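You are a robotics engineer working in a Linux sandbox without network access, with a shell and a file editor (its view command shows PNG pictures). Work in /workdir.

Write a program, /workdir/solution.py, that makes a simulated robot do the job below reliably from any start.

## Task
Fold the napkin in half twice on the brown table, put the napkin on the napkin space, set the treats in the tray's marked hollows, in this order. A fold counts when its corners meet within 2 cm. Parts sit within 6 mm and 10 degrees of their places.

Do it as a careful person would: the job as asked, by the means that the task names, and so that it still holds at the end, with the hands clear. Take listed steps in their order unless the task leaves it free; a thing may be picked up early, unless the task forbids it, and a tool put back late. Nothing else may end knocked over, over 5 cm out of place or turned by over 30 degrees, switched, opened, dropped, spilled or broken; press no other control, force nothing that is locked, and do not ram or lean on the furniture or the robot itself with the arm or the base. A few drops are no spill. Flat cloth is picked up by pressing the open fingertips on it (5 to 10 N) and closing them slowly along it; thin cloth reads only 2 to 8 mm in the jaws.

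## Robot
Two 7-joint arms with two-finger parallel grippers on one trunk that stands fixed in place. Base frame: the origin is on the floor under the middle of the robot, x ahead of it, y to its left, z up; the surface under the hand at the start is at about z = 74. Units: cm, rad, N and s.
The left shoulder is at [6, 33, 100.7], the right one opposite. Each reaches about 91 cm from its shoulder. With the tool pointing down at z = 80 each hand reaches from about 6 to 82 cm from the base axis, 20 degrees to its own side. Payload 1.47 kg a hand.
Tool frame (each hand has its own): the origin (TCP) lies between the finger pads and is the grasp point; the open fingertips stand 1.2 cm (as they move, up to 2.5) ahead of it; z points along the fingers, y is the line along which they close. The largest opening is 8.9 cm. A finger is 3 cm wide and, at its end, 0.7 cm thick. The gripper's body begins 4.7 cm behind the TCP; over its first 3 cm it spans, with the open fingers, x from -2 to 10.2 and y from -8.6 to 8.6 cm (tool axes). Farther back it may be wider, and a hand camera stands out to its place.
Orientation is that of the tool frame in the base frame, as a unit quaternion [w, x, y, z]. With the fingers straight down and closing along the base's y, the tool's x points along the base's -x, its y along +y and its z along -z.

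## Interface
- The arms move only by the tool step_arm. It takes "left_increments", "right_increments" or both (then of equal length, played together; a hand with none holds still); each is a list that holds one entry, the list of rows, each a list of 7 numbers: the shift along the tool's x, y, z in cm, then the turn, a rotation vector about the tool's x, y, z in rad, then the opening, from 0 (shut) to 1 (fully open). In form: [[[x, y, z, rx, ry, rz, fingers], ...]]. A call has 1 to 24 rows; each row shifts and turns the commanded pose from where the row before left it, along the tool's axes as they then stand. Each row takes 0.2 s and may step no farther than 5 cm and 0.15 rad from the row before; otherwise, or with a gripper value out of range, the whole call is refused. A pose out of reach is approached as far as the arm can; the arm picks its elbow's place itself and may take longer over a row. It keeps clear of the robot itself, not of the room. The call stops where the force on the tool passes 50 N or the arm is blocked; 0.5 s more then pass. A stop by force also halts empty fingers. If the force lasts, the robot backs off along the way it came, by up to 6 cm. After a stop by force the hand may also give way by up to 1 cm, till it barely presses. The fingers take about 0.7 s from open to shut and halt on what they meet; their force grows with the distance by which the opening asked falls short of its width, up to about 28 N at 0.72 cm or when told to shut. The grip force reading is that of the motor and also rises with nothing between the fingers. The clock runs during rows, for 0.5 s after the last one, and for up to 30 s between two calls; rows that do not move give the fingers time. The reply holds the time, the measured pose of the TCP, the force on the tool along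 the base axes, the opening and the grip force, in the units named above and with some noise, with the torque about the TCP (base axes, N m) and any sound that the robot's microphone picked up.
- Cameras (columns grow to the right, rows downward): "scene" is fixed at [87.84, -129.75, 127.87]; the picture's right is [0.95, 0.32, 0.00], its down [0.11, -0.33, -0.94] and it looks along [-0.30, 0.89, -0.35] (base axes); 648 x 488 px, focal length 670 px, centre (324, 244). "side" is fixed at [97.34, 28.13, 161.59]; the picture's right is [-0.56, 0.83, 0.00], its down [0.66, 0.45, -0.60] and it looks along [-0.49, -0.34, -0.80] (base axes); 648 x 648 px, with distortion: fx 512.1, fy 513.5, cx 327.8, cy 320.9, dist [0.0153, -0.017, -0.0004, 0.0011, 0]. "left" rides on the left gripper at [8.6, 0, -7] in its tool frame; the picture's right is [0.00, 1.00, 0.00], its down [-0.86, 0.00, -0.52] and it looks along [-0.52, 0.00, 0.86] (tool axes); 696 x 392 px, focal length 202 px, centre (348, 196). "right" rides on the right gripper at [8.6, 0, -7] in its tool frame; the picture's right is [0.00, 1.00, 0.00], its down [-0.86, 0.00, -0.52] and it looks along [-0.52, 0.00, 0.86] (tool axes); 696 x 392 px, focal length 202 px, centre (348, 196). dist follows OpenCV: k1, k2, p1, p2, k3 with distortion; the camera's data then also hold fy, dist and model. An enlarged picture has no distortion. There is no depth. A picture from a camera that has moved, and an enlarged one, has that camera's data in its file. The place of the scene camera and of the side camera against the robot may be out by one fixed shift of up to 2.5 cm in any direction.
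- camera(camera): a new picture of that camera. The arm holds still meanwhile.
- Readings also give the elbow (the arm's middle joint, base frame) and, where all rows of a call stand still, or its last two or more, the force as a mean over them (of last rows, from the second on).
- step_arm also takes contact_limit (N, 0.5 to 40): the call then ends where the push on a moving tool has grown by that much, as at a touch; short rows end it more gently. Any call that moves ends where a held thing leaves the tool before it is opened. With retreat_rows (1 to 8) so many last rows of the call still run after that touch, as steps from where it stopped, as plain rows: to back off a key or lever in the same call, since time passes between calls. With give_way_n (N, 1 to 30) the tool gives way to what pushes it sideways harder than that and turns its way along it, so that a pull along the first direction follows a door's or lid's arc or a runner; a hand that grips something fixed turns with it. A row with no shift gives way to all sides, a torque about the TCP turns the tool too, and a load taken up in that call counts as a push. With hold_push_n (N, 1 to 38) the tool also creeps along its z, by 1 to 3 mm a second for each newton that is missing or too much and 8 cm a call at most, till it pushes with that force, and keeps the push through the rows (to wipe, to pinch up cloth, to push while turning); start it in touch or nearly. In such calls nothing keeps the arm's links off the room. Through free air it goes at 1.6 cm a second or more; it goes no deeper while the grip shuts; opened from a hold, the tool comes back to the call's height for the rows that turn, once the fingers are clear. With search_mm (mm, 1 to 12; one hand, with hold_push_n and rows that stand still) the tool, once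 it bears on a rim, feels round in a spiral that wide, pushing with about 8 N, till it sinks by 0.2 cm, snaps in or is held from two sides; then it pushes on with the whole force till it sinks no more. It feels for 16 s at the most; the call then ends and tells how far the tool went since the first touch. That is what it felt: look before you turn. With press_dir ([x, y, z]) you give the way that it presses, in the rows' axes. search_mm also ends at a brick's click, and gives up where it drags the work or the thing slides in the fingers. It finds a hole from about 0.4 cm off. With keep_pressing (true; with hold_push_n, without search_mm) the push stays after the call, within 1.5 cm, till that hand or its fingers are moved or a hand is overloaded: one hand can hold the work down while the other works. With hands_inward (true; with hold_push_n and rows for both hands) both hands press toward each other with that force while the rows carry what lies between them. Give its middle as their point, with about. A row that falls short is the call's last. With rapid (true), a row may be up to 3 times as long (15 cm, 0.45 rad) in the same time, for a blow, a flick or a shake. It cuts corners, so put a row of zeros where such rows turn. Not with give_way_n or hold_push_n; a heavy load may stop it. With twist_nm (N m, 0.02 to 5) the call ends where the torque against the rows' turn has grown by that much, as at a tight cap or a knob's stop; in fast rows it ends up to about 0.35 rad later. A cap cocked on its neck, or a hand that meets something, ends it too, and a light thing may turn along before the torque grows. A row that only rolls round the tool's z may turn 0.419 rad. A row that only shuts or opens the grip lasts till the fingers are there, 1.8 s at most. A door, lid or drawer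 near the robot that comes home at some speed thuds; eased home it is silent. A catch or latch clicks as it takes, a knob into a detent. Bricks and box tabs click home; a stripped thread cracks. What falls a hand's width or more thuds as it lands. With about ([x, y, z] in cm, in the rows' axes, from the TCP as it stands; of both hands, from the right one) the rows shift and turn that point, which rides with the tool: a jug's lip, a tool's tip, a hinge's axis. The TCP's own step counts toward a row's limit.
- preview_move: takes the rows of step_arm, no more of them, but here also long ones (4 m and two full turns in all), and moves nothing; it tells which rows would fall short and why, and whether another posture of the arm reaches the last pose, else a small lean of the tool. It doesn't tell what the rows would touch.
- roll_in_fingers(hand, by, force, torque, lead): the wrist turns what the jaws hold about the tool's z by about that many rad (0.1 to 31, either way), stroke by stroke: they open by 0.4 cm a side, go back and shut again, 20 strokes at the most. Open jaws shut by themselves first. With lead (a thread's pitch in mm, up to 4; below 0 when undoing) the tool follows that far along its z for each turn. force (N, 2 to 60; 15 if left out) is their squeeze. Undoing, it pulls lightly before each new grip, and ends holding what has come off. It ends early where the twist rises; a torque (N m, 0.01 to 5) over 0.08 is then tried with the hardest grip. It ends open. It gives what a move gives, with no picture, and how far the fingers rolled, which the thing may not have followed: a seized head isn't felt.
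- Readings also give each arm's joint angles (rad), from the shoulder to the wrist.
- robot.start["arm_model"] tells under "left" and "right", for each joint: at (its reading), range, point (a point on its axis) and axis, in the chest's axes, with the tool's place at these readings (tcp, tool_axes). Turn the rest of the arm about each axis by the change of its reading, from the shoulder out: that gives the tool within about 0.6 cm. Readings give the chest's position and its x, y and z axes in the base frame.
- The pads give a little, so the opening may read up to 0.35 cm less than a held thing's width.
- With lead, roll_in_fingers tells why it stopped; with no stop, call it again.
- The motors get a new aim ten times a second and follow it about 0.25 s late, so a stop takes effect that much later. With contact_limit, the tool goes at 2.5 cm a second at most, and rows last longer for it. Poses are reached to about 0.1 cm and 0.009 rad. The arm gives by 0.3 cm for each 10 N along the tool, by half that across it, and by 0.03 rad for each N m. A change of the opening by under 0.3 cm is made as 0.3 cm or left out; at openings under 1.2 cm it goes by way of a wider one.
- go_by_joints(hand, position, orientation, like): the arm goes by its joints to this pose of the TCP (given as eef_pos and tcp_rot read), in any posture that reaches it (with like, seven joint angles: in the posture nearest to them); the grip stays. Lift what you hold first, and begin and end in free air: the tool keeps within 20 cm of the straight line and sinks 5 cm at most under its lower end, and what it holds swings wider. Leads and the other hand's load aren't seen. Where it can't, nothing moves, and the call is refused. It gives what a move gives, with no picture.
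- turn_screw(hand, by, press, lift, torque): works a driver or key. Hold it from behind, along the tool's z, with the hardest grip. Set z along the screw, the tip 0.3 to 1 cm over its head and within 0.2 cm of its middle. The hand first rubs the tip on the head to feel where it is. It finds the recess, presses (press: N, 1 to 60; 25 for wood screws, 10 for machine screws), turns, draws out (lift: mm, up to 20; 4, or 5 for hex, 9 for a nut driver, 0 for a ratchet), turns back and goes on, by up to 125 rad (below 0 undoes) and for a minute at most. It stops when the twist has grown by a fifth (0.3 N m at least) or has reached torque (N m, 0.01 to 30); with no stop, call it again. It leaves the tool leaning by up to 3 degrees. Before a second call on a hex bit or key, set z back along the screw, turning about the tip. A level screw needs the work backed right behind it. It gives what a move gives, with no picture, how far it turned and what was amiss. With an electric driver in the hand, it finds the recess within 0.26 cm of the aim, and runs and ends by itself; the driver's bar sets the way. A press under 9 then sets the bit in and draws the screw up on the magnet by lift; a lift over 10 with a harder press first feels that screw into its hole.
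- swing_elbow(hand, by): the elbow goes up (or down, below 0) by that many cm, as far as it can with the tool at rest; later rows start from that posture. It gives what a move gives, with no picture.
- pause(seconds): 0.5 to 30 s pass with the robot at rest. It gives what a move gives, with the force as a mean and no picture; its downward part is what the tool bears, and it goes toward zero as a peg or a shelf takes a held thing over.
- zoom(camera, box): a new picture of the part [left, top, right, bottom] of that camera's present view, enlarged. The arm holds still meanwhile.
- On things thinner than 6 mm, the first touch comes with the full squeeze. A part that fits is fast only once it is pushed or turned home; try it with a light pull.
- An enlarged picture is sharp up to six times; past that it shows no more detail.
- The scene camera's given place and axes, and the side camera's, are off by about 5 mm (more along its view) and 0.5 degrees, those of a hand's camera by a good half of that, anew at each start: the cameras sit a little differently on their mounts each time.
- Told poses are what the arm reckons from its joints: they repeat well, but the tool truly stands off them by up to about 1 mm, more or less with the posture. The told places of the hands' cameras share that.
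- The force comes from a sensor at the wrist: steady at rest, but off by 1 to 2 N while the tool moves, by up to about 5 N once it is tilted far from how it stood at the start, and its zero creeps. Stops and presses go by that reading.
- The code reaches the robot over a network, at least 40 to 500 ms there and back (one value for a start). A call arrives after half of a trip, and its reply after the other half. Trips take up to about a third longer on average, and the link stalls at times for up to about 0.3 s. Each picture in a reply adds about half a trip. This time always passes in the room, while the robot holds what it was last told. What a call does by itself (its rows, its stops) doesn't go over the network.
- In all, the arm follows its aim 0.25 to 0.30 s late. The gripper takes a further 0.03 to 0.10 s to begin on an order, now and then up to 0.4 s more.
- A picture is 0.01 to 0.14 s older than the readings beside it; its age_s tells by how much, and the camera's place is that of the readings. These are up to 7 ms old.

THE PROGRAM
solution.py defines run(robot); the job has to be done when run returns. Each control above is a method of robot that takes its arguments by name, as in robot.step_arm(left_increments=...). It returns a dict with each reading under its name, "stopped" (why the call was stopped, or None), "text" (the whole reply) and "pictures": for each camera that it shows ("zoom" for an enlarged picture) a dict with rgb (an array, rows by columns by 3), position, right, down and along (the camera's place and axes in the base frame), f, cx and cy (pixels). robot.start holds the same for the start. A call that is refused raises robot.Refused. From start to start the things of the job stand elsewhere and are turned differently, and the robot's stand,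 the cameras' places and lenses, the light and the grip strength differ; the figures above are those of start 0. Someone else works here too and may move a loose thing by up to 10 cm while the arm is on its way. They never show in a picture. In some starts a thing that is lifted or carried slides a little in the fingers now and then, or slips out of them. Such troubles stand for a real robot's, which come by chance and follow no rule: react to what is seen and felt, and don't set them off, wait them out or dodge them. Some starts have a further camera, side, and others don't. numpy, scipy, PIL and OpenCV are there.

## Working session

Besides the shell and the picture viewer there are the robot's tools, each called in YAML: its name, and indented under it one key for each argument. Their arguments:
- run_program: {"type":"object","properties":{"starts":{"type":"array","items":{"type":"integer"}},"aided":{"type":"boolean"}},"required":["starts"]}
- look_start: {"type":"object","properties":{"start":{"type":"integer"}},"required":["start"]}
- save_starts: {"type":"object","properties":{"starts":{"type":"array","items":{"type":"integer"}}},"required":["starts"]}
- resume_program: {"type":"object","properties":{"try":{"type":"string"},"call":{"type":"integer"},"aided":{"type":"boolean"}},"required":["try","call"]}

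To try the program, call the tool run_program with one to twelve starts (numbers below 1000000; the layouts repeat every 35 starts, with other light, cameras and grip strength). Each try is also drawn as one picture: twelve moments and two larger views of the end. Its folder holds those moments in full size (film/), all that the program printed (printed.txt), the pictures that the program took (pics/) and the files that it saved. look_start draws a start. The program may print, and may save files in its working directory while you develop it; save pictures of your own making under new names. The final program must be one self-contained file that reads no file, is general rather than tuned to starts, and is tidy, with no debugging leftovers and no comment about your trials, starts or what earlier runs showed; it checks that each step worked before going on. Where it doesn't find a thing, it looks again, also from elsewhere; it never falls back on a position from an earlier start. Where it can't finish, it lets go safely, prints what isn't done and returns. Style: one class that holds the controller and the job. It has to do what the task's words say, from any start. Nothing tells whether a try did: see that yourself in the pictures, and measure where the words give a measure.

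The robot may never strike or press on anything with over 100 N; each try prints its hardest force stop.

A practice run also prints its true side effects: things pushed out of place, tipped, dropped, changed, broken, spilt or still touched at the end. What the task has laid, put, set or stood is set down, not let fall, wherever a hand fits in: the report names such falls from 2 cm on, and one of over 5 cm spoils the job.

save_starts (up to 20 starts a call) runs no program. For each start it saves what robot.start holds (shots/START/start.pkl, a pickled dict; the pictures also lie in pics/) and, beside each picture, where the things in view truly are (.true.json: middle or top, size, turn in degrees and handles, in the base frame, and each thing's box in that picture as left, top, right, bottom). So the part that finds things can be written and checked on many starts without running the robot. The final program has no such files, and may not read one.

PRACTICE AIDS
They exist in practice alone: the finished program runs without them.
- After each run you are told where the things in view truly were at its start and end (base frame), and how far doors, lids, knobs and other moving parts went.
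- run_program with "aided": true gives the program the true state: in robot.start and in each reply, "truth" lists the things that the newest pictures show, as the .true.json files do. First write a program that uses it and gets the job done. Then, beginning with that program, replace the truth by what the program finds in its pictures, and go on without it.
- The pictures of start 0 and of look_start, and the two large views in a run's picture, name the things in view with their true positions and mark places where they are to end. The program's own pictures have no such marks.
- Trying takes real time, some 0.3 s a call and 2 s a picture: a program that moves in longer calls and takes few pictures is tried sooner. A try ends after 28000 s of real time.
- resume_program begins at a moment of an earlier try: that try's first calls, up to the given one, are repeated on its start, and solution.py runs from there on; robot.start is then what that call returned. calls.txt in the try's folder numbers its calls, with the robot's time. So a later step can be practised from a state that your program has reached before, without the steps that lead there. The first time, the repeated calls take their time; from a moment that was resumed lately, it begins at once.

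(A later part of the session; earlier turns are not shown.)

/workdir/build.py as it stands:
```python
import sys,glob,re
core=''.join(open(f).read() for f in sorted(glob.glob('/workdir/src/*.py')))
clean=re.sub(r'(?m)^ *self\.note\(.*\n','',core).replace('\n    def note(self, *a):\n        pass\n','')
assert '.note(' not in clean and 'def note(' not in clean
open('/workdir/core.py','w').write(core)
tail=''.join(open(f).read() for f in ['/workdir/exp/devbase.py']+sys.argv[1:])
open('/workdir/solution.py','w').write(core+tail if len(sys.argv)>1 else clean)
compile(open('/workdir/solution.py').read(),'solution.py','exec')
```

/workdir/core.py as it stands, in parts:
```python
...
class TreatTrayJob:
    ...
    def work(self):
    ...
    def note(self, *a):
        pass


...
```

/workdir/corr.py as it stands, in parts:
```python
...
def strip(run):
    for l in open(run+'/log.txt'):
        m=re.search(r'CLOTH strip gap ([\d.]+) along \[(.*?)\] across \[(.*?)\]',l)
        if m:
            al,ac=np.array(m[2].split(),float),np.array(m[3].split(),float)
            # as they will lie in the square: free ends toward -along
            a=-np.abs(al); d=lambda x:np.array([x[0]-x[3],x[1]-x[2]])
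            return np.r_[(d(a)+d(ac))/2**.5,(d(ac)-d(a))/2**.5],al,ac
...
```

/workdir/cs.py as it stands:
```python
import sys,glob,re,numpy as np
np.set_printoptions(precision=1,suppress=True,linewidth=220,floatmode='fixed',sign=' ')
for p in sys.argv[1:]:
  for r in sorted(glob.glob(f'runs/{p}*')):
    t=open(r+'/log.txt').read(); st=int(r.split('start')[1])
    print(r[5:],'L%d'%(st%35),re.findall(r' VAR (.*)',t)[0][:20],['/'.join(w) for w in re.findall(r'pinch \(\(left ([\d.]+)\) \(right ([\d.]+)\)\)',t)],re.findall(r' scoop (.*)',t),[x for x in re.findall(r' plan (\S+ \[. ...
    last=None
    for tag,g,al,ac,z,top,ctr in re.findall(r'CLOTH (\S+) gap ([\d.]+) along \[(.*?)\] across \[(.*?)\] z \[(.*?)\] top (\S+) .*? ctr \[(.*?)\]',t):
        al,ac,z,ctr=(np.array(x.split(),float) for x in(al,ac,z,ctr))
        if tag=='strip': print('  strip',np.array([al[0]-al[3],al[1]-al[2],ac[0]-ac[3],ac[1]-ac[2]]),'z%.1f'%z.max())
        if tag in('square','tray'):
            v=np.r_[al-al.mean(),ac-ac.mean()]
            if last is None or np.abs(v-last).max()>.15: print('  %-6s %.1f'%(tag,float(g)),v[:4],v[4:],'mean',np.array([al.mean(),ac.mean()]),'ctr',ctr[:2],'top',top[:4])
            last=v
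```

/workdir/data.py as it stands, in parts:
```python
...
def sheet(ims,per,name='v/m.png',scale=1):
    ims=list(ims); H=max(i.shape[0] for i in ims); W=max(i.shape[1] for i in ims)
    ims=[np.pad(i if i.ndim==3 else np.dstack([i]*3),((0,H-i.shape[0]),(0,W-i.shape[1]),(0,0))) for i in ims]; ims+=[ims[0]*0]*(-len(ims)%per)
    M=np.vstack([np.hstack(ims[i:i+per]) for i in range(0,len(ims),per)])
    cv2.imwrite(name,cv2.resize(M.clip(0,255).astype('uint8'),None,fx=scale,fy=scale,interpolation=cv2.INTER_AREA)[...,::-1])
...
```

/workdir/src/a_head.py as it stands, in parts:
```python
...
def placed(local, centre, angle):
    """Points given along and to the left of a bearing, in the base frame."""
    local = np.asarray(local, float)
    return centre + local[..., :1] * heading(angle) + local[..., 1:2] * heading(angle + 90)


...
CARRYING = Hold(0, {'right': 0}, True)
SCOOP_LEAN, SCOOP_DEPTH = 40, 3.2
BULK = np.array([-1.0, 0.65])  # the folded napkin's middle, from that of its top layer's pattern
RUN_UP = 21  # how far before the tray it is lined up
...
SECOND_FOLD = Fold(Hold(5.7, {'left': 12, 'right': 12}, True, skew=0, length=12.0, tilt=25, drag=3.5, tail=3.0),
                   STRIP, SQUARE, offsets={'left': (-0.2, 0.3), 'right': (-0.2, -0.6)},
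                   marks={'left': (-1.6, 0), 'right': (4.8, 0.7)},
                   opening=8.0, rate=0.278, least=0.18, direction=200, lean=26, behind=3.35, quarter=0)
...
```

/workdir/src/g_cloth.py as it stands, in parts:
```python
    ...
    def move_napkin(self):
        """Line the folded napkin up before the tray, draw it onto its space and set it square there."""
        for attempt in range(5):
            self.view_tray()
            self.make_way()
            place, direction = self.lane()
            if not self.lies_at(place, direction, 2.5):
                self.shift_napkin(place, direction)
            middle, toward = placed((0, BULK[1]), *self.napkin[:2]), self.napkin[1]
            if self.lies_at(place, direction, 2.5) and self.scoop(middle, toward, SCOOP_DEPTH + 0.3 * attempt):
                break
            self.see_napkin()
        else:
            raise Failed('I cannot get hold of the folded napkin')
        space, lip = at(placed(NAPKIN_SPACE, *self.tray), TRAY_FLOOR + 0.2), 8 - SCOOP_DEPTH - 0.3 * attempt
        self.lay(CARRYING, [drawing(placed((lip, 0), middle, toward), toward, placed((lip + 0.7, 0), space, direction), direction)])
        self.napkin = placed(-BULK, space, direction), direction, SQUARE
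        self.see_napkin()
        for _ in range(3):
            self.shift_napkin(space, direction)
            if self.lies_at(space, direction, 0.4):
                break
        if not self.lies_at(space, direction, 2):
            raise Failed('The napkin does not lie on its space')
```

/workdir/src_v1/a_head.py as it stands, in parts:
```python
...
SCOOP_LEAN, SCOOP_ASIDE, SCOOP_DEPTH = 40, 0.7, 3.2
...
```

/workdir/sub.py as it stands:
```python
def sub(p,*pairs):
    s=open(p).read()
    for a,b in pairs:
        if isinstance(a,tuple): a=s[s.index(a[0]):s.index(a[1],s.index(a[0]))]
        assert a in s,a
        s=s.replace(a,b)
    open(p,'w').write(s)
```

View /workdir/v/m.png

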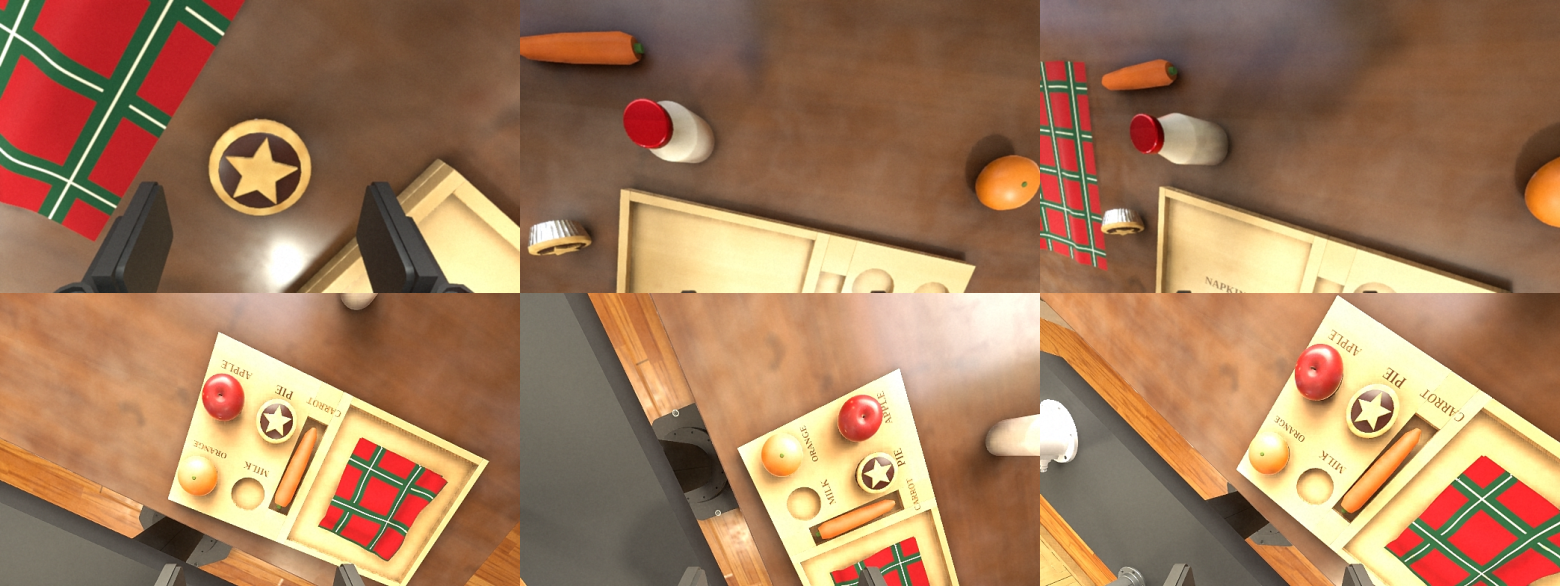

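```bash
cd /workdir
cat > /tmp/e.py <<'E'
from sub import sub
sub('src/a_head.py',("BULK = np.array([-1.0, 0.65])","BULK = np.array([-0.55, 0.6])"),("SCOOP_LEAN, SCOOP_DEPTH = 40, 3.2","SCOOP_LEAN, SCOOP_DEPTH, SCOOP_ASIDE = 40, 3.2, 2.0"))
sub('src/g_cloth.py',("middle, toward = placed((0, BULK[1]), *self.napkin[:2])","middle, toward = placed((0, SCOOP_ASIDE), *self.napkin[:2])"),
("placed((lip + 0.7, 0), space, direction)","placed((lip + 0.7, SCOOP_ASIDE - BULK[1]), space, direction)"))
E
python /tmp/e.py; cat > exp/as.py <<'E'
@guarded
def run(j):
    global SCOOP_ASIDE,SECOND_FOLD
    k=j.start_no//35; SCOOP_ASIDE=[2.0,3.4][k%2]; r=[.278,.42][k//2%2]; SECOND_FOLD=SECOND_FOLD._replace(rate=r)
    j.note('VAR',SCOOP_ASIDE,r)
    j.set_treats=lambda:0; j.withdraw=lambda h:0
    j.work()
E
python build.py exp/job.py exp/as.py; python -c "
for k in range(72,76): print(k%2,k//2%2,[35*k+l for l in ([0,9,13],[4,15,22],[7,12,28],[3,24,29])[k-72]])"
```

```text
0 0 [2520, 2529, 2533]
1 0 [2559, 2570, 2577]
0 1 [2597, 2602, 2618]
1 1 [2628, 2649, 2654]
```

run_program:
  starts: [2520,2529,2533,2559,2570,2577,2597,2602,2618,2628,2649,2654]
  aided: true

```text
start 2520: the program ran to its end; ended at 212 s after 94 calls; force stops 0; side effects: none; picture: runs/066_start2520/film.png
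truly, at the start (base frame, cm): napkin middle [50.6, 17.4, 74.2], its own corners [[34.8, 33.2, 74.0], [34.2, 2.1, 74.0], [66.2, 1.1, 74.1], [66.8, 33.1, 74.0]], 100% lying open; brown table top [66.0, -5.0, 74.0], turned -90.0 degrees; napkin space top [47.1, -22.0, 74.8], turned -94.0 degrees; wooden treat tray middle [46.5, -31.1, 74.9], turned -94.0 degrees; small milk bottle middle [65.7, -58.3, 79.2], turned 145.0 degrees; mince pie middle [78.3, -30.0, 75.4], turned -69.0 degrees; small orange middle [68.8, -30.3, 76.2], turned 134.0 degrees; small apple middle [78.0, -13.7, 76.4], turned -91.0 degrees; carrot middle [64.8, -11.9, 75.1], turned 25.0 degrees
truly, at the end (base frame, cm): napkin middle [47.4, -21.7, 75.2], its own corners [[55.0, -15.1, 74.8], [54.8, -14.7, 74.8], [53.9, -14.5, 74.8], [55.1, -15.3, 75.2]], 21% lying open; brown table top [66.0, -5.0, 74.0], turned -90.0 degrees; napkin space top [47.1, -22.0, 74.8], turned -94.0 degrees; wooden treat tray middle [46.5, -31.1, 74.9], turned -94.0 degrees; small milk bottle middle [65.7, -58.3, 79.2], turned 145.0 degrees; mince pie middle [78.3, -30.0, 75.4], turned -69.0 degrees; small orange middle [68.8, -30.3, 76.2], turned 134.0 degrees; small apple middle [78.0, -13.7, 76.4], turned -91.0 degrees; carrot middle [64.8, -11.9, 75.1], turned 25.0 degrees
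The napkin lies folded on its space and all treats sit in their hollows.

start 2529: the program ran to its end; ended at 230 s after 123 calls; force stops 0; side effects: none; picture: runs/066_start2529/film.png
truly, at the start (base frame, cm): napkin middle [44.9, 19.4, 74.2], its own corners [[28.6, 34.8, 74.0], [29.0, 3.7, 74.0], [60.9, 3.6, 74.1], [60.6, 35.6, 74.0]], 100% lying open; brown table top [61.0, -5.0, 74.0], turned -90.0 degrees; napkin space top [40.6, -24.9, 74.8], turned -90.0 degrees; wooden treat tray middle [40.7, -34.0, 74.9], turned -90.0 degrees; small milk bottle middle [58.3, -16.3, 79.2], turned -78.0 degrees; mince pie middle [67.8, -21.0, 75.4], turned -178.0 degrees; small orange middle [61.1, -39.9, 76.2], turned 114.0 degrees; small apple middle [58.9, -31.1, 76.4], turned -89.0 degrees; carrot middle [68.6, -6.7, 75.1], turned 22.0 degrees
truly, at the end (base frame, cm): napkin middle [40.7, 10.0, 74.5], its own corners [[47.5, 17.7, 74.0], [46.9, 17.3, 74.0], [47.5, 16.6, 74.0], [47.6, 17.2, 74.2]], 22% lying open; brown table top [61.0, -5.0, 74.0], turned -90.0 degrees; napkin space top [40.6, -24.9, 74.8], turned -90.0 degrees; wooden treat tray middle [40.7, -34.0, 74.9], turned -90.0 degrees; small milk bottle middle [58.3, -16.3, 79.2], turned -78.0 degrees; mince pie middle [67.8, -21.0, 75.4], turned -178.0 degrees; small orange middle [61.1, -39.9, 76.2], turned 114.0 degrees; small apple middle [58.9, -31.1, 76.4], turned -89.0 degrees; carrot middle [68.6, -6.7, 75.1], turned 22.0 degrees
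I cannot get hold of the folded napkin. Not done: put it on the napkin space; set the treats in their hollows.

start 2533: the program ran to its end; ended at 203 s after 100 calls; force stops 0; side effects: none; picture: runs/066_start2533/film.png
truly, at the start (base frame, cm): napkin middle [45.9, 22.8, 74.2], its own corners [[30.1, 38.6, 74.0], [29.5, 7.5, 74.0], [61.5, 6.5, 74.1], [62.1, 38.5, 74.0]], 100% lying open; brown table top [61.0, 0.0, 74.0], turned -90.0 degrees; napkin space top [40.8, -21.6, 74.8], turned -90.0 degrees; wooden treat tray middle [40.9, -30.7, 74.9], turned -90.0 degrees; small milk bottle middle [57.3, -31.9, 79.2], turned -167.0 degrees; mince pie middle [74.8, -19.9, 75.4], turned 97.0 degrees; small orange middle [61.0, -40.3, 76.2], turned 40.0 degrees; small apple middle [59.8, -19.2, 76.4], turned -102.0 degrees; carrot middle [59.8, -5.9, 75.1], turned -30.0 degrees
truly, at the end (base frame, cm): napkin middle [41.3, -21.8, 75.2], its own corners [[48.2, -13.7, 74.8], [47.6, -14.8, 74.8], [47.1, -14.6, 74.8], [48.2, -14.4, 75.5]], 22% lying open; brown table top [61.0, 0.0, 74.0], turned -90.0 degrees; napkin space top [40.8, -21.6, 74.8], turned -90.0 degrees; wooden treat tray middle [40.9, -30.7, 74.9], turned -90.0 degrees; small milk bottle middle [57.3, -31.9, 79.2], turned -167.0 degrees; mince pie middle [74.8, -19.9, 75.4], turned 97.0 degrees; small orange middle [61.0, -40.3, 76.2], turned 40.0 degrees; small apple middle [59.8, -19.2, 76.4], turned -102.0 degrees; carrot middle [59.8, -5.9, 75.1], turned -30.0 degrees
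The napkin lies folded on its space and all treats sit in their hollows.

start 2559: the program ran to its end; ended at 226 s after 95 calls; force stops 0; side effects: none; picture: runs/066_start2559/film.png
truly, at the start (base frame, cm): napkin middle [47.6, 19.6, 74.2], its own corners [[37.3, 39.5, 74.0], [27.4, 10.0, 74.0], [57.5, -0.6, 74.1], [67.8, 29.7, 74.0]], 100% lying open; brown table top [61.0, -5.0, 74.0], turned -90.0 degrees; napkin space top [41.6, -18.1, 74.8], turned -90.0 degrees; wooden treat tray middle [41.6, -27.2, 74.9], turned -90.0 degrees; small milk bottle middle [67.2, -25.6, 79.2], turned 177.0 degrees; mince pie middle [73.5, -44.5, 75.4], turned 123.0 degrees; small orange middle [60.3, -48.5, 76.2], turned 57.0 degrees; small apple middle [58.7, -37.7, 76.4], turned -168.0 degrees; carrot middle [69.2, -11.0, 75.1], turned 17.0 degrees
truly, at the end (base frame, cm): napkin middle [42.2, -17.5, 75.2], its own corners [[49.3, -10.3, 74.9], [49.4, -9.9, 74.8], [49.6, -10.6, 74.8], [49.4, -10.9, 75.0]], 22% lying open; brown table top [61.0, -5.0, 74.0], turned -90.0 degrees; napkin space top [41.6, -18.1, 74.8], turned -90.0 degrees; wooden treat tray middle [41.6, -27.2, 74.9], turned -90.0 degrees; small milk bottle middle [67.2, -25.6, 79.2], turned 177.0 degrees; mince pie middle [73.5, -44.5, 75.4], turned 123.0 degrees; small orange middle [60.3, -48.5, 76.2], turned 57.0 degrees; small apple middle [58.7, -37.7, 76.4], turned -168.0 degrees; carrot middle [69.2, -11.0, 75.1], turned 17.0 degrees
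The napkin lies folded on its space and all treats sit in their hollows.

start 2570: the program ran to its end; ended at 308 s after 144 calls; force stops 0; side effects: none; picture: runs/066_start2570/film.png
truly, at the start (base frame, cm): napkin middle [39.1, 6.9, 74.2], its own corners [[22.5, 21.9, 74.0], [23.6, -9.2, 74.0], [55.5, -8.5, 74.1], [54.4, 23.4, 74.0]], 100% lying open; brown table top [56.0, -10.0, 74.0], turned -90.0 degrees; napkin space top [36.0, -37.2, 74.8], turned -83.0 degrees; wooden treat tray middle [37.1, -46.3, 74.9], turned -83.0 degrees; small milk bottle middle [46.3, -18.7, 79.2], turned 155.0 degrees; mince pie middle [57.1, -32.9, 75.4], turned 123.0 degrees; small orange middle [68.2, -50.3, 76.2], turned -140.0 degrees; small apple middle [69.5, -35.2, 76.4], turned -57.0 degrees; carrot middle [66.8, -19.1, 75.1], turned 7.0 degrees; blue greeting card middle [82.0, 2.0, 79.3], turned -81.0 degrees
truly, at the end (base frame, cm): napkin middle [31.7, -3.7, 74.4], its own corners [[37.2, 4.9, 74.1], [36.6, 4.8, 74.0], [37.2, 4.4, 74.0], [37.8, 4.3, 74.1]], 21% lying open; brown table top [56.0, -10.0, 74.0], turned -90.0 degrees; napkin space top [36.0, -37.2, 74.8], turned -83.0 degrees; wooden treat tray middle [37.1, -46.3, 74.9], turned -83.0 degrees; small milk bottle middle [50.5, -18.8, 79.2], turned 155.0 degrees; mince pie middle [57.1, -32.9, 75.4], turned 123.0 degrees; small orange middle [68.2, -50.3, 76.2], turned -140.0 degrees; small apple middle [69.5, -35.2, 76.4], turned -57.0 degrees; carrot middle [66.8, -19.1, 75.1], turned 7.0 degrees
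I cannot get hold of the folded napkin. Not done: put it on the napkin space; set the treats in their hollows.

start 2577: the program ran to its end; ended at 215 s after 100 calls; force stops 0; side effects: none; picture: runs/066_start2577/film.png
truly, at the start (base frame, cm): napkin middle [52.0, 27.6, 74.2], its own corners [[34.3, 41.3, 74.0], [37.7, 10.4, 74.0], [69.6, 13.5, 74.1], [66.0, 45.2, 74.0]], 100% lying open; brown table top [61.0, 5.0, 74.0], turned -90.0 degrees; napkin space top [41.6, -8.6, 74.8], turned -88.0 degrees; wooden treat tray middle [41.9, -17.8, 74.9], turned -88.0 degrees; small milk bottle middle [55.6, -43.3, 79.2], turned -176.0 degrees; mince pie middle [72.7, 9.1, 75.4], turned -95.0 degrees; small orange middle [59.3, -10.7, 76.2], turned -115.0 degrees; small apple middle [69.3, -31.8, 76.4], turned -48.0 degrees; carrot middle [61.3, 0.8, 75.1], turned -35.0 degrees; white greeting card middle [87.0, -41.0, 79.3], turned -106.0 degrees
truly, at the end (base frame, cm): napkin middle [41.9, -8.6, 75.2], its own corners [[48.9, -1.2, 74.8], [49.9, -3.0, 74.9], [49.3, -1.7, 74.8], [49.1, -1.3, 74.8]], 22% lying open; brown table top [61.0, 5.0, 74.0], turned -90.0 degrees; napkin space top [41.6, -8.6, 74.8], turned -88.0 degrees; wooden treat tray middle [41.9, -17.8, 74.9], turned -88.0 degrees; small milk bottle middle [55.6, -43.3, 79.2], turned -176.0 degrees; mince pie middle [72.7, 9.1, 75.4], turned -95.0 degrees; small orange middle [59.3, -10.7, 76.2], turned -115.0 degrees; small apple middle [69.3, -31.8, 76.4], turned -48.0 degrees; carrot middle [61.3, 0.8, 75.1], turned -35.0 degrees
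The napkin lies folded on its space and all treats sit in their hollows.

start 2597: the program ran to its end; ended at 181 s after 94 calls; force stops 0; side effects: none; picture: runs/066_start2597/film.png
truly, at the start (base frame, cm): napkin middle [56.4, 20.9, 74.2], its own corners [[35.8, 29.6, 74.0], [47.0, 0.6, 74.0], [77.0, 11.8, 74.1], [65.4, 41.6, 74.0]], 100% lying open; brown table top [66.0, -5.0, 74.0], turned -90.0 degrees; napkin space top [44.4, -21.4, 74.8], turned -87.0 degrees; wooden treat tray middle [44.8, -30.5, 74.9], turned -87.0 degrees; small milk bottle middle [65.6, -55.0, 79.2], turned 137.0 degrees; mince pie middle [64.4, -28.0, 75.4], turned -146.0 degrees; small orange middle [66.1, -45.3, 76.2], turned 88.0 degrees; small apple middle [81.1, -13.1, 76.4], turned 45.0 degrees; carrot middle [69.7, -16.3, 75.1], turned -17.0 degrees
truly, at the end (base frame, cm): napkin middle [44.7, -21.4, 75.2], its own corners [[51.9, -13.8, 74.9], [51.1, -13.9, 74.9], [50.9, -14.1, 74.8], [51.5, -13.9, 75.0]], 21% lying open; brown table top [66.0, -5.0, 74.0], turned -90.0 degrees; napkin space top [44.4, -21.4, 74.8], turned -87.0 degrees; wooden treat tray middle [44.8, -30.5, 74.9], turned -87.0 degrees; small milk bottle middle [65.6, -55.0, 79.2], turned 137.0 degrees; mince pie middle [64.4, -28.0, 75.4], turned -146.0 degrees; small orange middle [66.1, -45.3, 76.2], turned 88.0 degrees; small apple middle [81.1, -13.1, 76.4], turned 45.0 degrees; carrot middle [69.7, -16.3, 75.1], turned -17.0 degrees
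The napkin lies folded on its space and all treats sit in their hollows.

start 2602: the program ran to its end; ended at 244 s after 104 calls; force stops 0; side effects: none; picture: runs/066_start2602/film.png
truly, at the start (base frame, cm): napkin middle [48.8, 35.9, 74.2], its own corners [[31.1, 49.6, 74.0], [34.5, 18.6, 74.0], [66.4, 21.8, 74.1], [62.8, 53.5, 74.0]], 100% lying open; brown table top [66.0, 10.0, 74.0], turned -90.0 degrees; napkin space top [44.3, 1.4, 74.8], turned -89.0 degrees; wooden treat tray middle [44.5, -7.8, 74.9], turned -89.0 degrees; small milk bottle middle [81.0, -2.7, 79.2], turned -122.0 degrees; mince pie middle [78.7, -17.0, 75.4], turned -76.0 degrees; small orange middle [61.8, -37.7, 76.2], turned 35.0 degrees; small apple middle [66.8, -17.0, 76.4], turned 43.0 degrees; carrot middle [67.4, -1.9, 75.1], turned 27.0 degrees
truly, at the end (base frame, cm): napkin middle [44.5, 1.4, 75.2], its own corners [[51.4, 8.6, 74.9], [52.6, 7.3, 75.3], [51.9, 8.2, 74.8], [51.6, 8.4, 75.8]], 21% lying open; brown table top [66.0, 10.0, 74.0], turned -90.0 degrees; napkin space top [44.3, 1.4, 74.8], turned -89.0 degrees; wooden treat tray middle [44.5, -7.8, 74.9], turned -89.0 degrees; small milk bottle middle [81.0, -2.7, 79.2], turned -122.0 degrees; mince pie middle [78.7, -17.0, 75.4], turned -76.0 degrees; small orange middle [61.8, -37.7, 76.2], turned 35.0 degrees; small apple middle [66.8, -17.0, 76.4], turned 43.0 degrees; carrot middle [67.4, -1.9, 75.1], turned 27.0 degrees
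The napkin lies folded on its space and all treats sit in their hollows.

start 2618: the program ran to its end; ended at 194 s after 95 calls; force stops 0; side effects: none; picture: runs/066_start2618/film.png
truly, at the start (base frame, cm): napkin middle [57.3, 12.7, 74.2], its own corners [[39.7, 26.6, 74.0], [42.9, -4.4, 74.0], [74.7, -1.6, 74.1], [71.5, 30.2, 74.0]], 100% lying open; brown table top [66.0, -10.0, 74.0], turned -90.0 degrees; napkin space top [45.8, -30.8, 74.8], turned -84.0 degrees; wooden treat tray middle [46.8, -39.9, 74.9], turned -84.0 degrees; small milk bottle middle [77.5, -13.5, 79.2], turned -134.0 degrees; mince pie middle [63.2, -11.4, 75.4], turned -149.0 degrees; small orange middle [68.9, -53.9, 76.2], turned 117.0 degrees; small apple middle [67.6, -25.2, 76.4], turned -160.0 degrees; carrot middle [70.3, -12.4, 75.1], turned -5.0 degrees
truly, at the end (base frame, cm): napkin middle [46.1, -30.5, 75.2], its own corners [[52.9, -22.7, 74.8], [52.4, -22.2, 74.8], [52.7, -23.1, 74.8], [52.6, -22.9, 75.0]], 22% lying open; brown table top [66.0, -10.0, 74.0], turned -90.0 degrees; napkin space top [45.8, -30.7, 74.8], turned -84.0 degrees; wooden treat tray middle [46.8, -39.8, 74.9], turned -84.0 degrees; small milk bottle middle [77.5, -13.5, 79.2], turned -134.0 degrees; mince pie middle [63.2, -11.4, 75.4], turned -149.0 degrees; small orange middle [68.9, -53.9, 76.2], turned 117.0 degrees; small apple middle [67.6, -25.2, 76.4], turned -160.0 degrees; carrot middle [70.3, -12.4, 75.1], turned -5.0 degrees
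The napkin lies folded on its space and all treats sit in their hollows.

start 2628: the program ran to its end; ended at 186 s after 95 calls; force stops 0; side effects: none; picture: runs/066_start2628/film.png
truly, at the start (base frame, cm): napkin middle [44.7, 30.1, 74.2], its own corners [[27.3, 44.2, 74.0], [30.0, 13.2, 74.0], [61.9, 15.6, 74.1], [59.2, 47.4, 74.0]], 100% lying open; brown table top [61.0, 5.0, 74.0], turned -90.0 degrees; napkin space top [42.1, -15.2, 74.8], turned -92.0 degrees; wooden treat tray middle [41.8, -24.3, 74.9], turned -92.0 degrees; small milk bottle middle [68.8, -18.4, 79.2], turned 52.0 degrees; mince pie middle [59.8, -11.5, 75.4], turned -129.0 degrees; small orange middle [69.5, -33.1, 76.2], turned 64.0 degrees; small apple middle [73.4, 6.1, 76.4], turned -31.0 degrees; carrot middle [64.9, 1.6, 75.1], turned 8.0 degrees
truly, at the end (base frame, cm): napkin middle [42.3, -15.0, 75.1], its own corners [[49.6, -7.4, 74.9], [48.9, -7.5, 74.9], [48.6, -7.7, 74.8], [49.9, -8.3, 75.0]], 21% lying open; brown table top [61.0, 5.0, 74.0], turned -90.0 degrees; napkin space top [42.1, -15.2, 74.8], turned -92.0 degrees; wooden treat tray middle [41.8, -24.3, 74.9], turned -92.0 degrees; small milk bottle middle [68.8, -18.4, 79.2], turned 52.0 degrees; mince pie middle [59.8, -11.5, 75.4], turned -129.0 degrees; small orange middle [69.5, -33.1, 76.2], turned 64.0 degrees; small apple middle [73.4, 6.1, 76.4], turned -31.0 degrees; carrot middle [64.9, 1.6, 75.1], turned 8.0 degrees
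The napkin lies folded on its space and all treats sit in their hollows.

start 2649: the program ran to its end; ended at 200 s after 100 calls; force stops 0; side effects: none; picture: runs/066_start2649/film.png
truly, at the start (base frame, cm): napkin middle [51.0, 35.8, 74.2], its own corners [[34.9, 51.3, 74.0], [34.9, 20.2, 74.0], [66.9, 19.8, 74.1], [66.9, 51.8, 74.0]], 100% lying open; brown table top [66.0, 10.0, 74.0], turned -90.0 degrees; napkin space top [51.5, -1.7, 74.8], turned -86.0 degrees; wooden treat tray middle [52.1, -10.8, 74.9], turned -86.0 degrees; small milk bottle middle [79.9, -12.1, 79.2], turned -139.0 degrees; mince pie middle [76.1, -23.2, 75.4], turned 170.0 degrees; small orange middle [67.6, -42.3, 76.2], turned -117.0 degrees; small apple middle [78.4, 9.8, 76.4], turned -69.0 degrees; carrot middle [69.5, 0.5, 75.1], turned 9.0 degrees
truly, at the end (base frame, cm): napkin middle [51.7, -1.7, 75.2], its own corners [[58.2, 6.1, 74.9], [58.0, 5.8, 74.9], [58.0, 5.6, 74.8], [58.2, 6.0, 75.0]], 22% lying open; brown table top [66.0, 10.0, 74.0], turned -90.0 degrees; napkin space top [51.5, -1.7, 74.8], turned -86.0 degrees; wooden treat tray middle [52.1, -10.8, 74.9], turned -86.0 degrees; small milk bottle middle [79.9, -12.1, 79.2], turned -139.0 degrees; mince pie middle [76.1, -23.2, 75.4], turned 170.0 degrees; small orange middle [67.6, -42.3, 76.2], turned -117.0 degrees; small apple middle [78.4, 9.8, 76.4], turned -69.0 degrees; carrot middle [69.5, 0.5, 75.1], turned 9.0 degrees
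The napkin lies folded on its space and all treats sit in their hollows.

start 2654: the program ran to its end; ended at 232 s after 95 calls; force stops 0; side effects: none; picture: runs/066_start2654/film.png
truly, at the start (base frame, cm): napkin middle [53.0, 30.2, 74.2], its own corners [[41.7, 49.5, 74.0], [33.3, 19.6, 74.0], [64.0, 10.5, 74.1], [72.6, 41.3, 74.0]], 100% lying open; brown table top [66.0, 5.0, 74.0], turned -90.0 degrees; napkin space top [44.3, -21.8, 74.8], turned -86.0 degrees; wooden treat tray middle [45.0, -30.9, 74.9], turned -86.0 degrees; small milk bottle middle [64.2, -16.1, 79.2], turned 123.0 degrees; mince pie middle [68.0, -26.8, 75.4], turned 23.0 degrees; small orange middle [69.0, -43.3, 76.2], turned 87.0 degrees; small apple middle [79.3, -6.4, 76.4], turned 110.0 degrees; carrot middle [66.4, -4.6, 75.1], turned 27.0 degrees
truly, at the end (base frame, cm): napkin middle [44.6, -21.4, 75.2], its own corners [[51.3, -13.6, 74.9], [50.8, -13.9, 74.8], [50.5, -13.8, 74.8], [51.2, -14.2, 75.0]], 22% lying open; brown table top [66.0, 5.0, 74.0], turned -90.0 degrees; napkin space top [44.3, -21.8, 74.8], turned -86.0 degrees; wooden treat tray middle [45.0, -30.9, 74.9], turned -86.0 degrees; small milk bottle middle [64.2, -16.1, 79.2], turned 123.0 degrees; mince pie middle [68.0, -26.8, 75.4], turned 23.0 degrees; small orange middle [69.0, -43.3, 76.2], turned 87.0 degrees; small apple middle [79.3, -6.4, 76.4], turned 110.0 degrees; carrot middle [66.4, -4.6, 75.1], turned 27.0 degrees
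The napkin lies folded on its space and all treats sit in their hollows.
```

```bash
cd /workdir && python cs.py 066
```

```text
066_start2520 L0 2.00 0.28 ['0.15/0.15', '0.22/0.22'] ['0.18'] [] 0 0
  strip [ 0.1  0.0 -0.2  0.2] z74.1
  square 1.0 [ 0.1 -0.2 -0.3  0.3] [ 0.1 -0.1 -0.3  0.4] mean [-8.3  7.6] ctr [-0.8  0.6] top 75.6
  square 1.5 [ 0.1 -0.1 -0.4  0.5] [ 0.2 -0.1 -0.6  0.5] mean [-8.1  7.7] ctr [-0.7  0.6] top 75.8
  tray   1.4 [ 0.2 -0.2 -0.4  0.3] [ 0.3  0.0 -0.8  0.4] mean [-8.1  7.6] ctr [-0.9  0.7] top 76.5
066_start2529 L9 2.00 0.28 ['0.17/0.17', '0.24/0.19'] ['0.00', '0.00', '0.12', '0.00'] [] 0 1
  strip [ 0.0  0.1  0.1 -0.1] z74.1
  square 1.0 [-0.2 -0.3  0.2  0.3] [ 0.2 -0.5  0.3  0.2] mean [-8.0  7.6] ctr [-0.7  0.4] top 76.6
  square 1.4 [-0.2 -0.3 -0.1  0.5] [ 0.2 -0.6 -0.1  0.5] mean [-8.3  7.4] ctr [-1.1  0.9] top 76.1
  square 1.3 [-0.2 -0.2  0.2  0.3] [ 0.3 -0.6 -0.1  0.5] mean [-8.2  7.3] ctr [-0.9  0.8] top 76.0
  square 1.1 [-0.3 -0.3  0.3  0.2] [ 0.3 -0.6 -0.1  0.4] mean [-8.0  7.6] ctr [-0.9  0.9] top 75.8
  square 1.1 [-0.5 -0.1  0.6  0.0] [ 0.1 -0.5  0.1  0.2] mean [-7.8  7.7] ctr [-0.7  1.0] top 75.7
066_start2533 L13 2.00 0.28 ['0.16/0.16', '0.23/0.21'] ['0.23'] [] 1 0
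  strip [ 0.1  0.0  0.1  0.3] z74.1
  square 0.6 [-0.4  0.1  0.2  0.1] [ 0.1 -0.1 -0.1  0.0] mean [-7.5  7.9] ctr [-0.3  0.7] top 76.1
  square 1.1 [-0.3  0.1 -0.0  0.3] [ 0.4 -0.2 -0.5  0.4] mean [-8.0  7.4] ctr [-0.6  0.7] top 75.8
  tray   1.5 [-0.7  0.5  0.2 -0.1] [ 0.5 -0.1 -0.7  0.4] mean [-7.8  7.3] ctr [-0.4  0.9] top 76.6
  tray   1.4 [-0.6  0.4  0.2  0.1] [ 0.4 -0.3 -0.7  0.4] mean [-7.6  7.6] ctr [-0.4  0.8] top 76.4
066_start2559 L4 3.40 0.28 ['0.17/0.17', '0.24/0.24'] ['0.36'] [] 0 2
  strip [ 0.0  0.1 -0.4  0.1] z74.1
  square 1.0 [-0.1 -0.5  0.3  0.2] [-0.1 -0.1  0.5 -0.3] mean [-8.1  8.1] ctr [-0.8  0.8] top 76.5
  square 1.0 [ 0.0 -0.6  0.2  0.4] [-0.1 -0.1  0.2  0.0] mean [-8.1  7.9] ctr [-0.8  0.8] top 75.9
  tray   0.8 [-0.1 -0.4  0.2  0.4] [-0.1 -0.0  0.2  0.1] mean [-8.1  7.9] ctr [-0.9  1.0] top 76.6
066_start2570 L15 3.40 0.28 ['0.16/0.16', '0.24/0.20'] ['0.16', '0.00', '0.00', '0.16', '0.12'] [] 0 1
  strip [ 0.4 -0.2 -0.1  0.2] z75.2
  square 1.6 [-0.1 -0.2 -0.1  0.3] [ 0.0 -0.5  0.0  0.3] mean [-8.3  7.2] ctr [-0.8  0.5] top 76.3
  square 1.1 [-0.1 -0.3 -0.1  0.4] [ 0.1 -0.5 -0.2  0.4] mean [-8.1  7.7] ctr [-1.0  0.8] top 75.8
  square 1.4 [ 0.0 -0.3 -0.2  0.5] [ 0.2 -0.5 -0.2  0.5] mean [-8.3  7.5] ctr [-1.0  0.7] top 76.1
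  square 1.3 [-0.1 -0.3 -0.1  0.4] [ 0.2 -0.4 -0.3  0.6] mean [-8.4  7.4] ctr [-1.0  0.7] top 75.8
  square 1.2 [-0.1 -0.3  0.1  0.4] [ 0.2 -0.5 -0.1  0.5] mean [-8.3  7.5] ctr [-0.9  0.8] top 75.7
066_start2577 L22 3.40 0.28 ['0.16/0.16', '0.27/0.23'] ['0.20'] ['1.44 [ 46.08  31.47 119.77  18.84]'] 0 2
  strip [-0.1 -0.4 -0.8  0.1] z74.2
  square 1.6 [-0.6  0.7  0.2 -0.4] [-0.5  0.3  0.5 -0.3] mean [-7.2  8.2] ctr [-0.4  0.6] top 76.0
  square 1.4 [-0.4  0.7  0.1 -0.2] [-0.5  0.3  0.4 -0.1] mean [-7.7  7.8] ctr [-0.6  0.4] top 76.4
  tray   2.1 [-0.6  1.2 -0.1 -0.4] [-0.4  0.5 -0.0 -0.2] mean [-7.5  8.0] ctr [-0.6  0.5] top 76.7
066_start2597 L7 2.00 0.42 ['0.15/0.15', '0.33/0.25'] ['0.25'] [] 0 1
  strip [ 0.1  0.2  0.1  0.1] z74.1
  square 0.9 [-0.2 -0.0  0.5 -0.2] [ 0.3 -0.0  0.2 -0.4] mean [-7.8  8.2] ctr [-0.6  0.7] top 75.5
  square 0.6 [-0.1 -0.1  0.3 -0.1] [ 0.3 -0.2 -0.1 -0.2] mean [-8.0  8.1] ctr [-0.7  1.0] top 76.1
  tray   0.9 [-0.1 -0.0  0.2 -0.0] [ 0.5 -0.2 -0.4  0.1] mean [-8.0  7.9] ctr [-0.7  1.0] top 76.9
066_start2602 L12 2.00 0.42 ['0.16/0.16', '0.32/0.20'] ['0.24'] ['17.52 [ 47.09  35.69 107.39  -0.3 ]', '1.59 [ 43.82  23.01 183.32  10.05]'] 0 2
  strip [-0.2 -0.3 -0.6  0.0] z74.9
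  square 1.2 [-0.5  0.3  0.3 -0.1] [-0.5  0.3  0.4 -0.1] mean [-7.9  7.7] ctr [-0.8  0.4] top 76.6
  square 1.1 [-0.5  0.3  0.1  0.0] [-0.5  0.2  0.2  0.0] mean [-7.8  8.0] ctr [-0.8  0.6] top 76.9
  tray   1.7 [-0.4  0.8 -0.1 -0.3] [-0.5  0.7  0.1 -0.3] mean [-7.7  8.1] ctr [-0.9  0.8] top 76.6
066_start2618 L28 2.00 0.42 ['0.15/0.15', '0.24/0.27'] ['0.24'] [] 0 2
  strip [-0.1  0.2  0.1  0.1] z74.3
  square 1.5 [-0.3 -0.6  0.8  0.2] [ 0.1 -0.5  0.4  0.0] mean [-7.8  7.7] ctr [-0.6  0.5] top 76.7
  square 1.5 [-0.4 -0.7  0.7  0.3] [ 0.0 -0.4  0.2  0.1] mean [-8.1  7.7] ctr [-0.9  0.5] top 76.8
  tray   0.9 [ 0.0 -0.5  0.3  0.1] [ 0.3 -0.3  0.0  0.0] mean [-7.9  7.9] ctr [-0.9  0.6] top 77.2
066_start2628 L3 3.40 0.42 ['0.15/0.15', '0.19/0.19'] ['0.37'] [] 0 1
  strip [-0.2  0.0 -0.3  0.3] z74.3
  square 1.3 [-0.2 -0.2  0.2  0.2] [ 0.3 -0.8  0.0  0.4] mean [-7.8  7.5] ctr [-0.2  0.4] top 76.2
  tray   1.6 [-0.3 -0.2 -0.0  0.6] [ 0.4 -0.3 -0.7  0.7] mean [-8.2  7.0] ctr [-0.6  0.4] top 77.3
066_start2649 L24 3.40 0.42 ['0.16/0.16', '0.23/0.20'] ['0.23'] ['12.59 [ 51.83  32.32 104.27  -2.53]', '2.09 [ 41.56  19.58 188.33   3.93]'] 0 1
  strip [ 0.2  0.2  0.0  0.0] z74.1
  square 0.6 [-0.2  0.0  0.4 -0.2] [ 0.0 -0.1 -0.1  0.0] mean [-7.4  8.1] ctr [-0.3  0.7] top 76.1
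  tray   0.5 [-0.2  0.2  0.2 -0.2] [ 0.1 -0.1 -0.0  0.1] mean [-7.8  7.5] ctr [-0.5  0.7] top 76.6
066_start2654 L29 3.40 0.42 ['0.14/0.14', '0.22/0.22'] ['0.22'] [] 0 1
  strip [ 0.0  0.0  0.3  0.0] z74.1
  square 0.9 [-0.4 -0.1  0.4  0.0] [ 0.0 -0.2  0.5 -0.4] mean [-7.7  7.9] ctr [-0.6  0.5] top 76.8
  square 0.7 [-0.3 -0.2  0.2  0.4] [ 0.1 -0.3  0.1  0.0] mean [-8.1  7.7] ctr [-1.0  0.6] top 77.7
  tray   0.9 [-0.3  0.0 -0.2  0.4] [ 0.4 -0.1 -0.4  0.2] mean [-8.0  7.3] ctr [-1.0  0.5] top 78.2
```

```bash
cd /workdir && grep -E "scoop|expected|slide" runs/066_start2529/log.txt runs/066_start2570/log.txt runs/065_start2436/log.txt -h | cut -c1-100 | tail -52 | grep -v -E "^[0-7][0-9]\|" | awk '{printf "%s; ", $0} NR%3==0{print ""}'; python - <<'E'
import cv2,numpy as np
A=cv2.imread('runs/066_start2529/sheet.png'); B=cv2.imread('runs/066_start2570/sheet.png'); C=cv2.imread('runs/066_start2559/sheet.png')
cv2.imwrite('v/m.png',np.vstack([A[:300],B[:300],C[:300]]))
E
```

```text
85|167 scoop 0.00; 89|173 expected-off [-0.52 -0.09] -2.00; 96|185 scoop 0.00; 
100|191 expected-off [-0.38 -0.09] 2.00; 107|204 scoop 0.12; 111|210 expected-off [-0.53 -0.08] 2.00; 
118|222 scoop 0.00; 122|228 expected-off [-0.53 -0.06] 2.00; 81|183 slide right 0.47 [52.55  7.26 74.  ] [-18.82  -9.82   0.  ] 78.43; 
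90|206 expected-off [-0.28 -0.1 ] 0.00; 95|218 scoop 0.16; 99|225 expected-off [0.21 0.13] -2.00; 
106|239 scoop 0.00; 110|245 expected-off [-0.22 -0.15] 0.00; 117|259 scoop 0.00; 
121|265 expected-off [-0.31 -0.02] 2.00; 128|279 scoop 0.16; 132|285 expected-off [-0.17 -0.07] 0.00; 
139|300 scoop 0.12; 143|306 expected-off [-0.15  0.04] 2.00; 89|225 expected-off [-0.12  0.37] -6.00; 
92|229 slide left 0.89 [50.6   9.05 74.  ] [ 2.58 13.65  0.  ] 78.04; 105|256 expected-off [ 0.15 -0.07] -2.00; 110|266 scoop 0.15; 
114|272 expected-off [0.05 0.04] 0.00; 121|286 scoop 0.15; 125|293 expected-off [-0.01 -0.05] 0.00; 
132|306 scoop 0.15; 136|312 expected-off [-0.27  0.08] 2.00; 143|325 scoop 0.15; 
147|332 expected-off [-0.35 -0.11] 0.00; 154|345 scoop 0.15; 158|351 expected-off [-0.39 -0.06] 0.00; 
```

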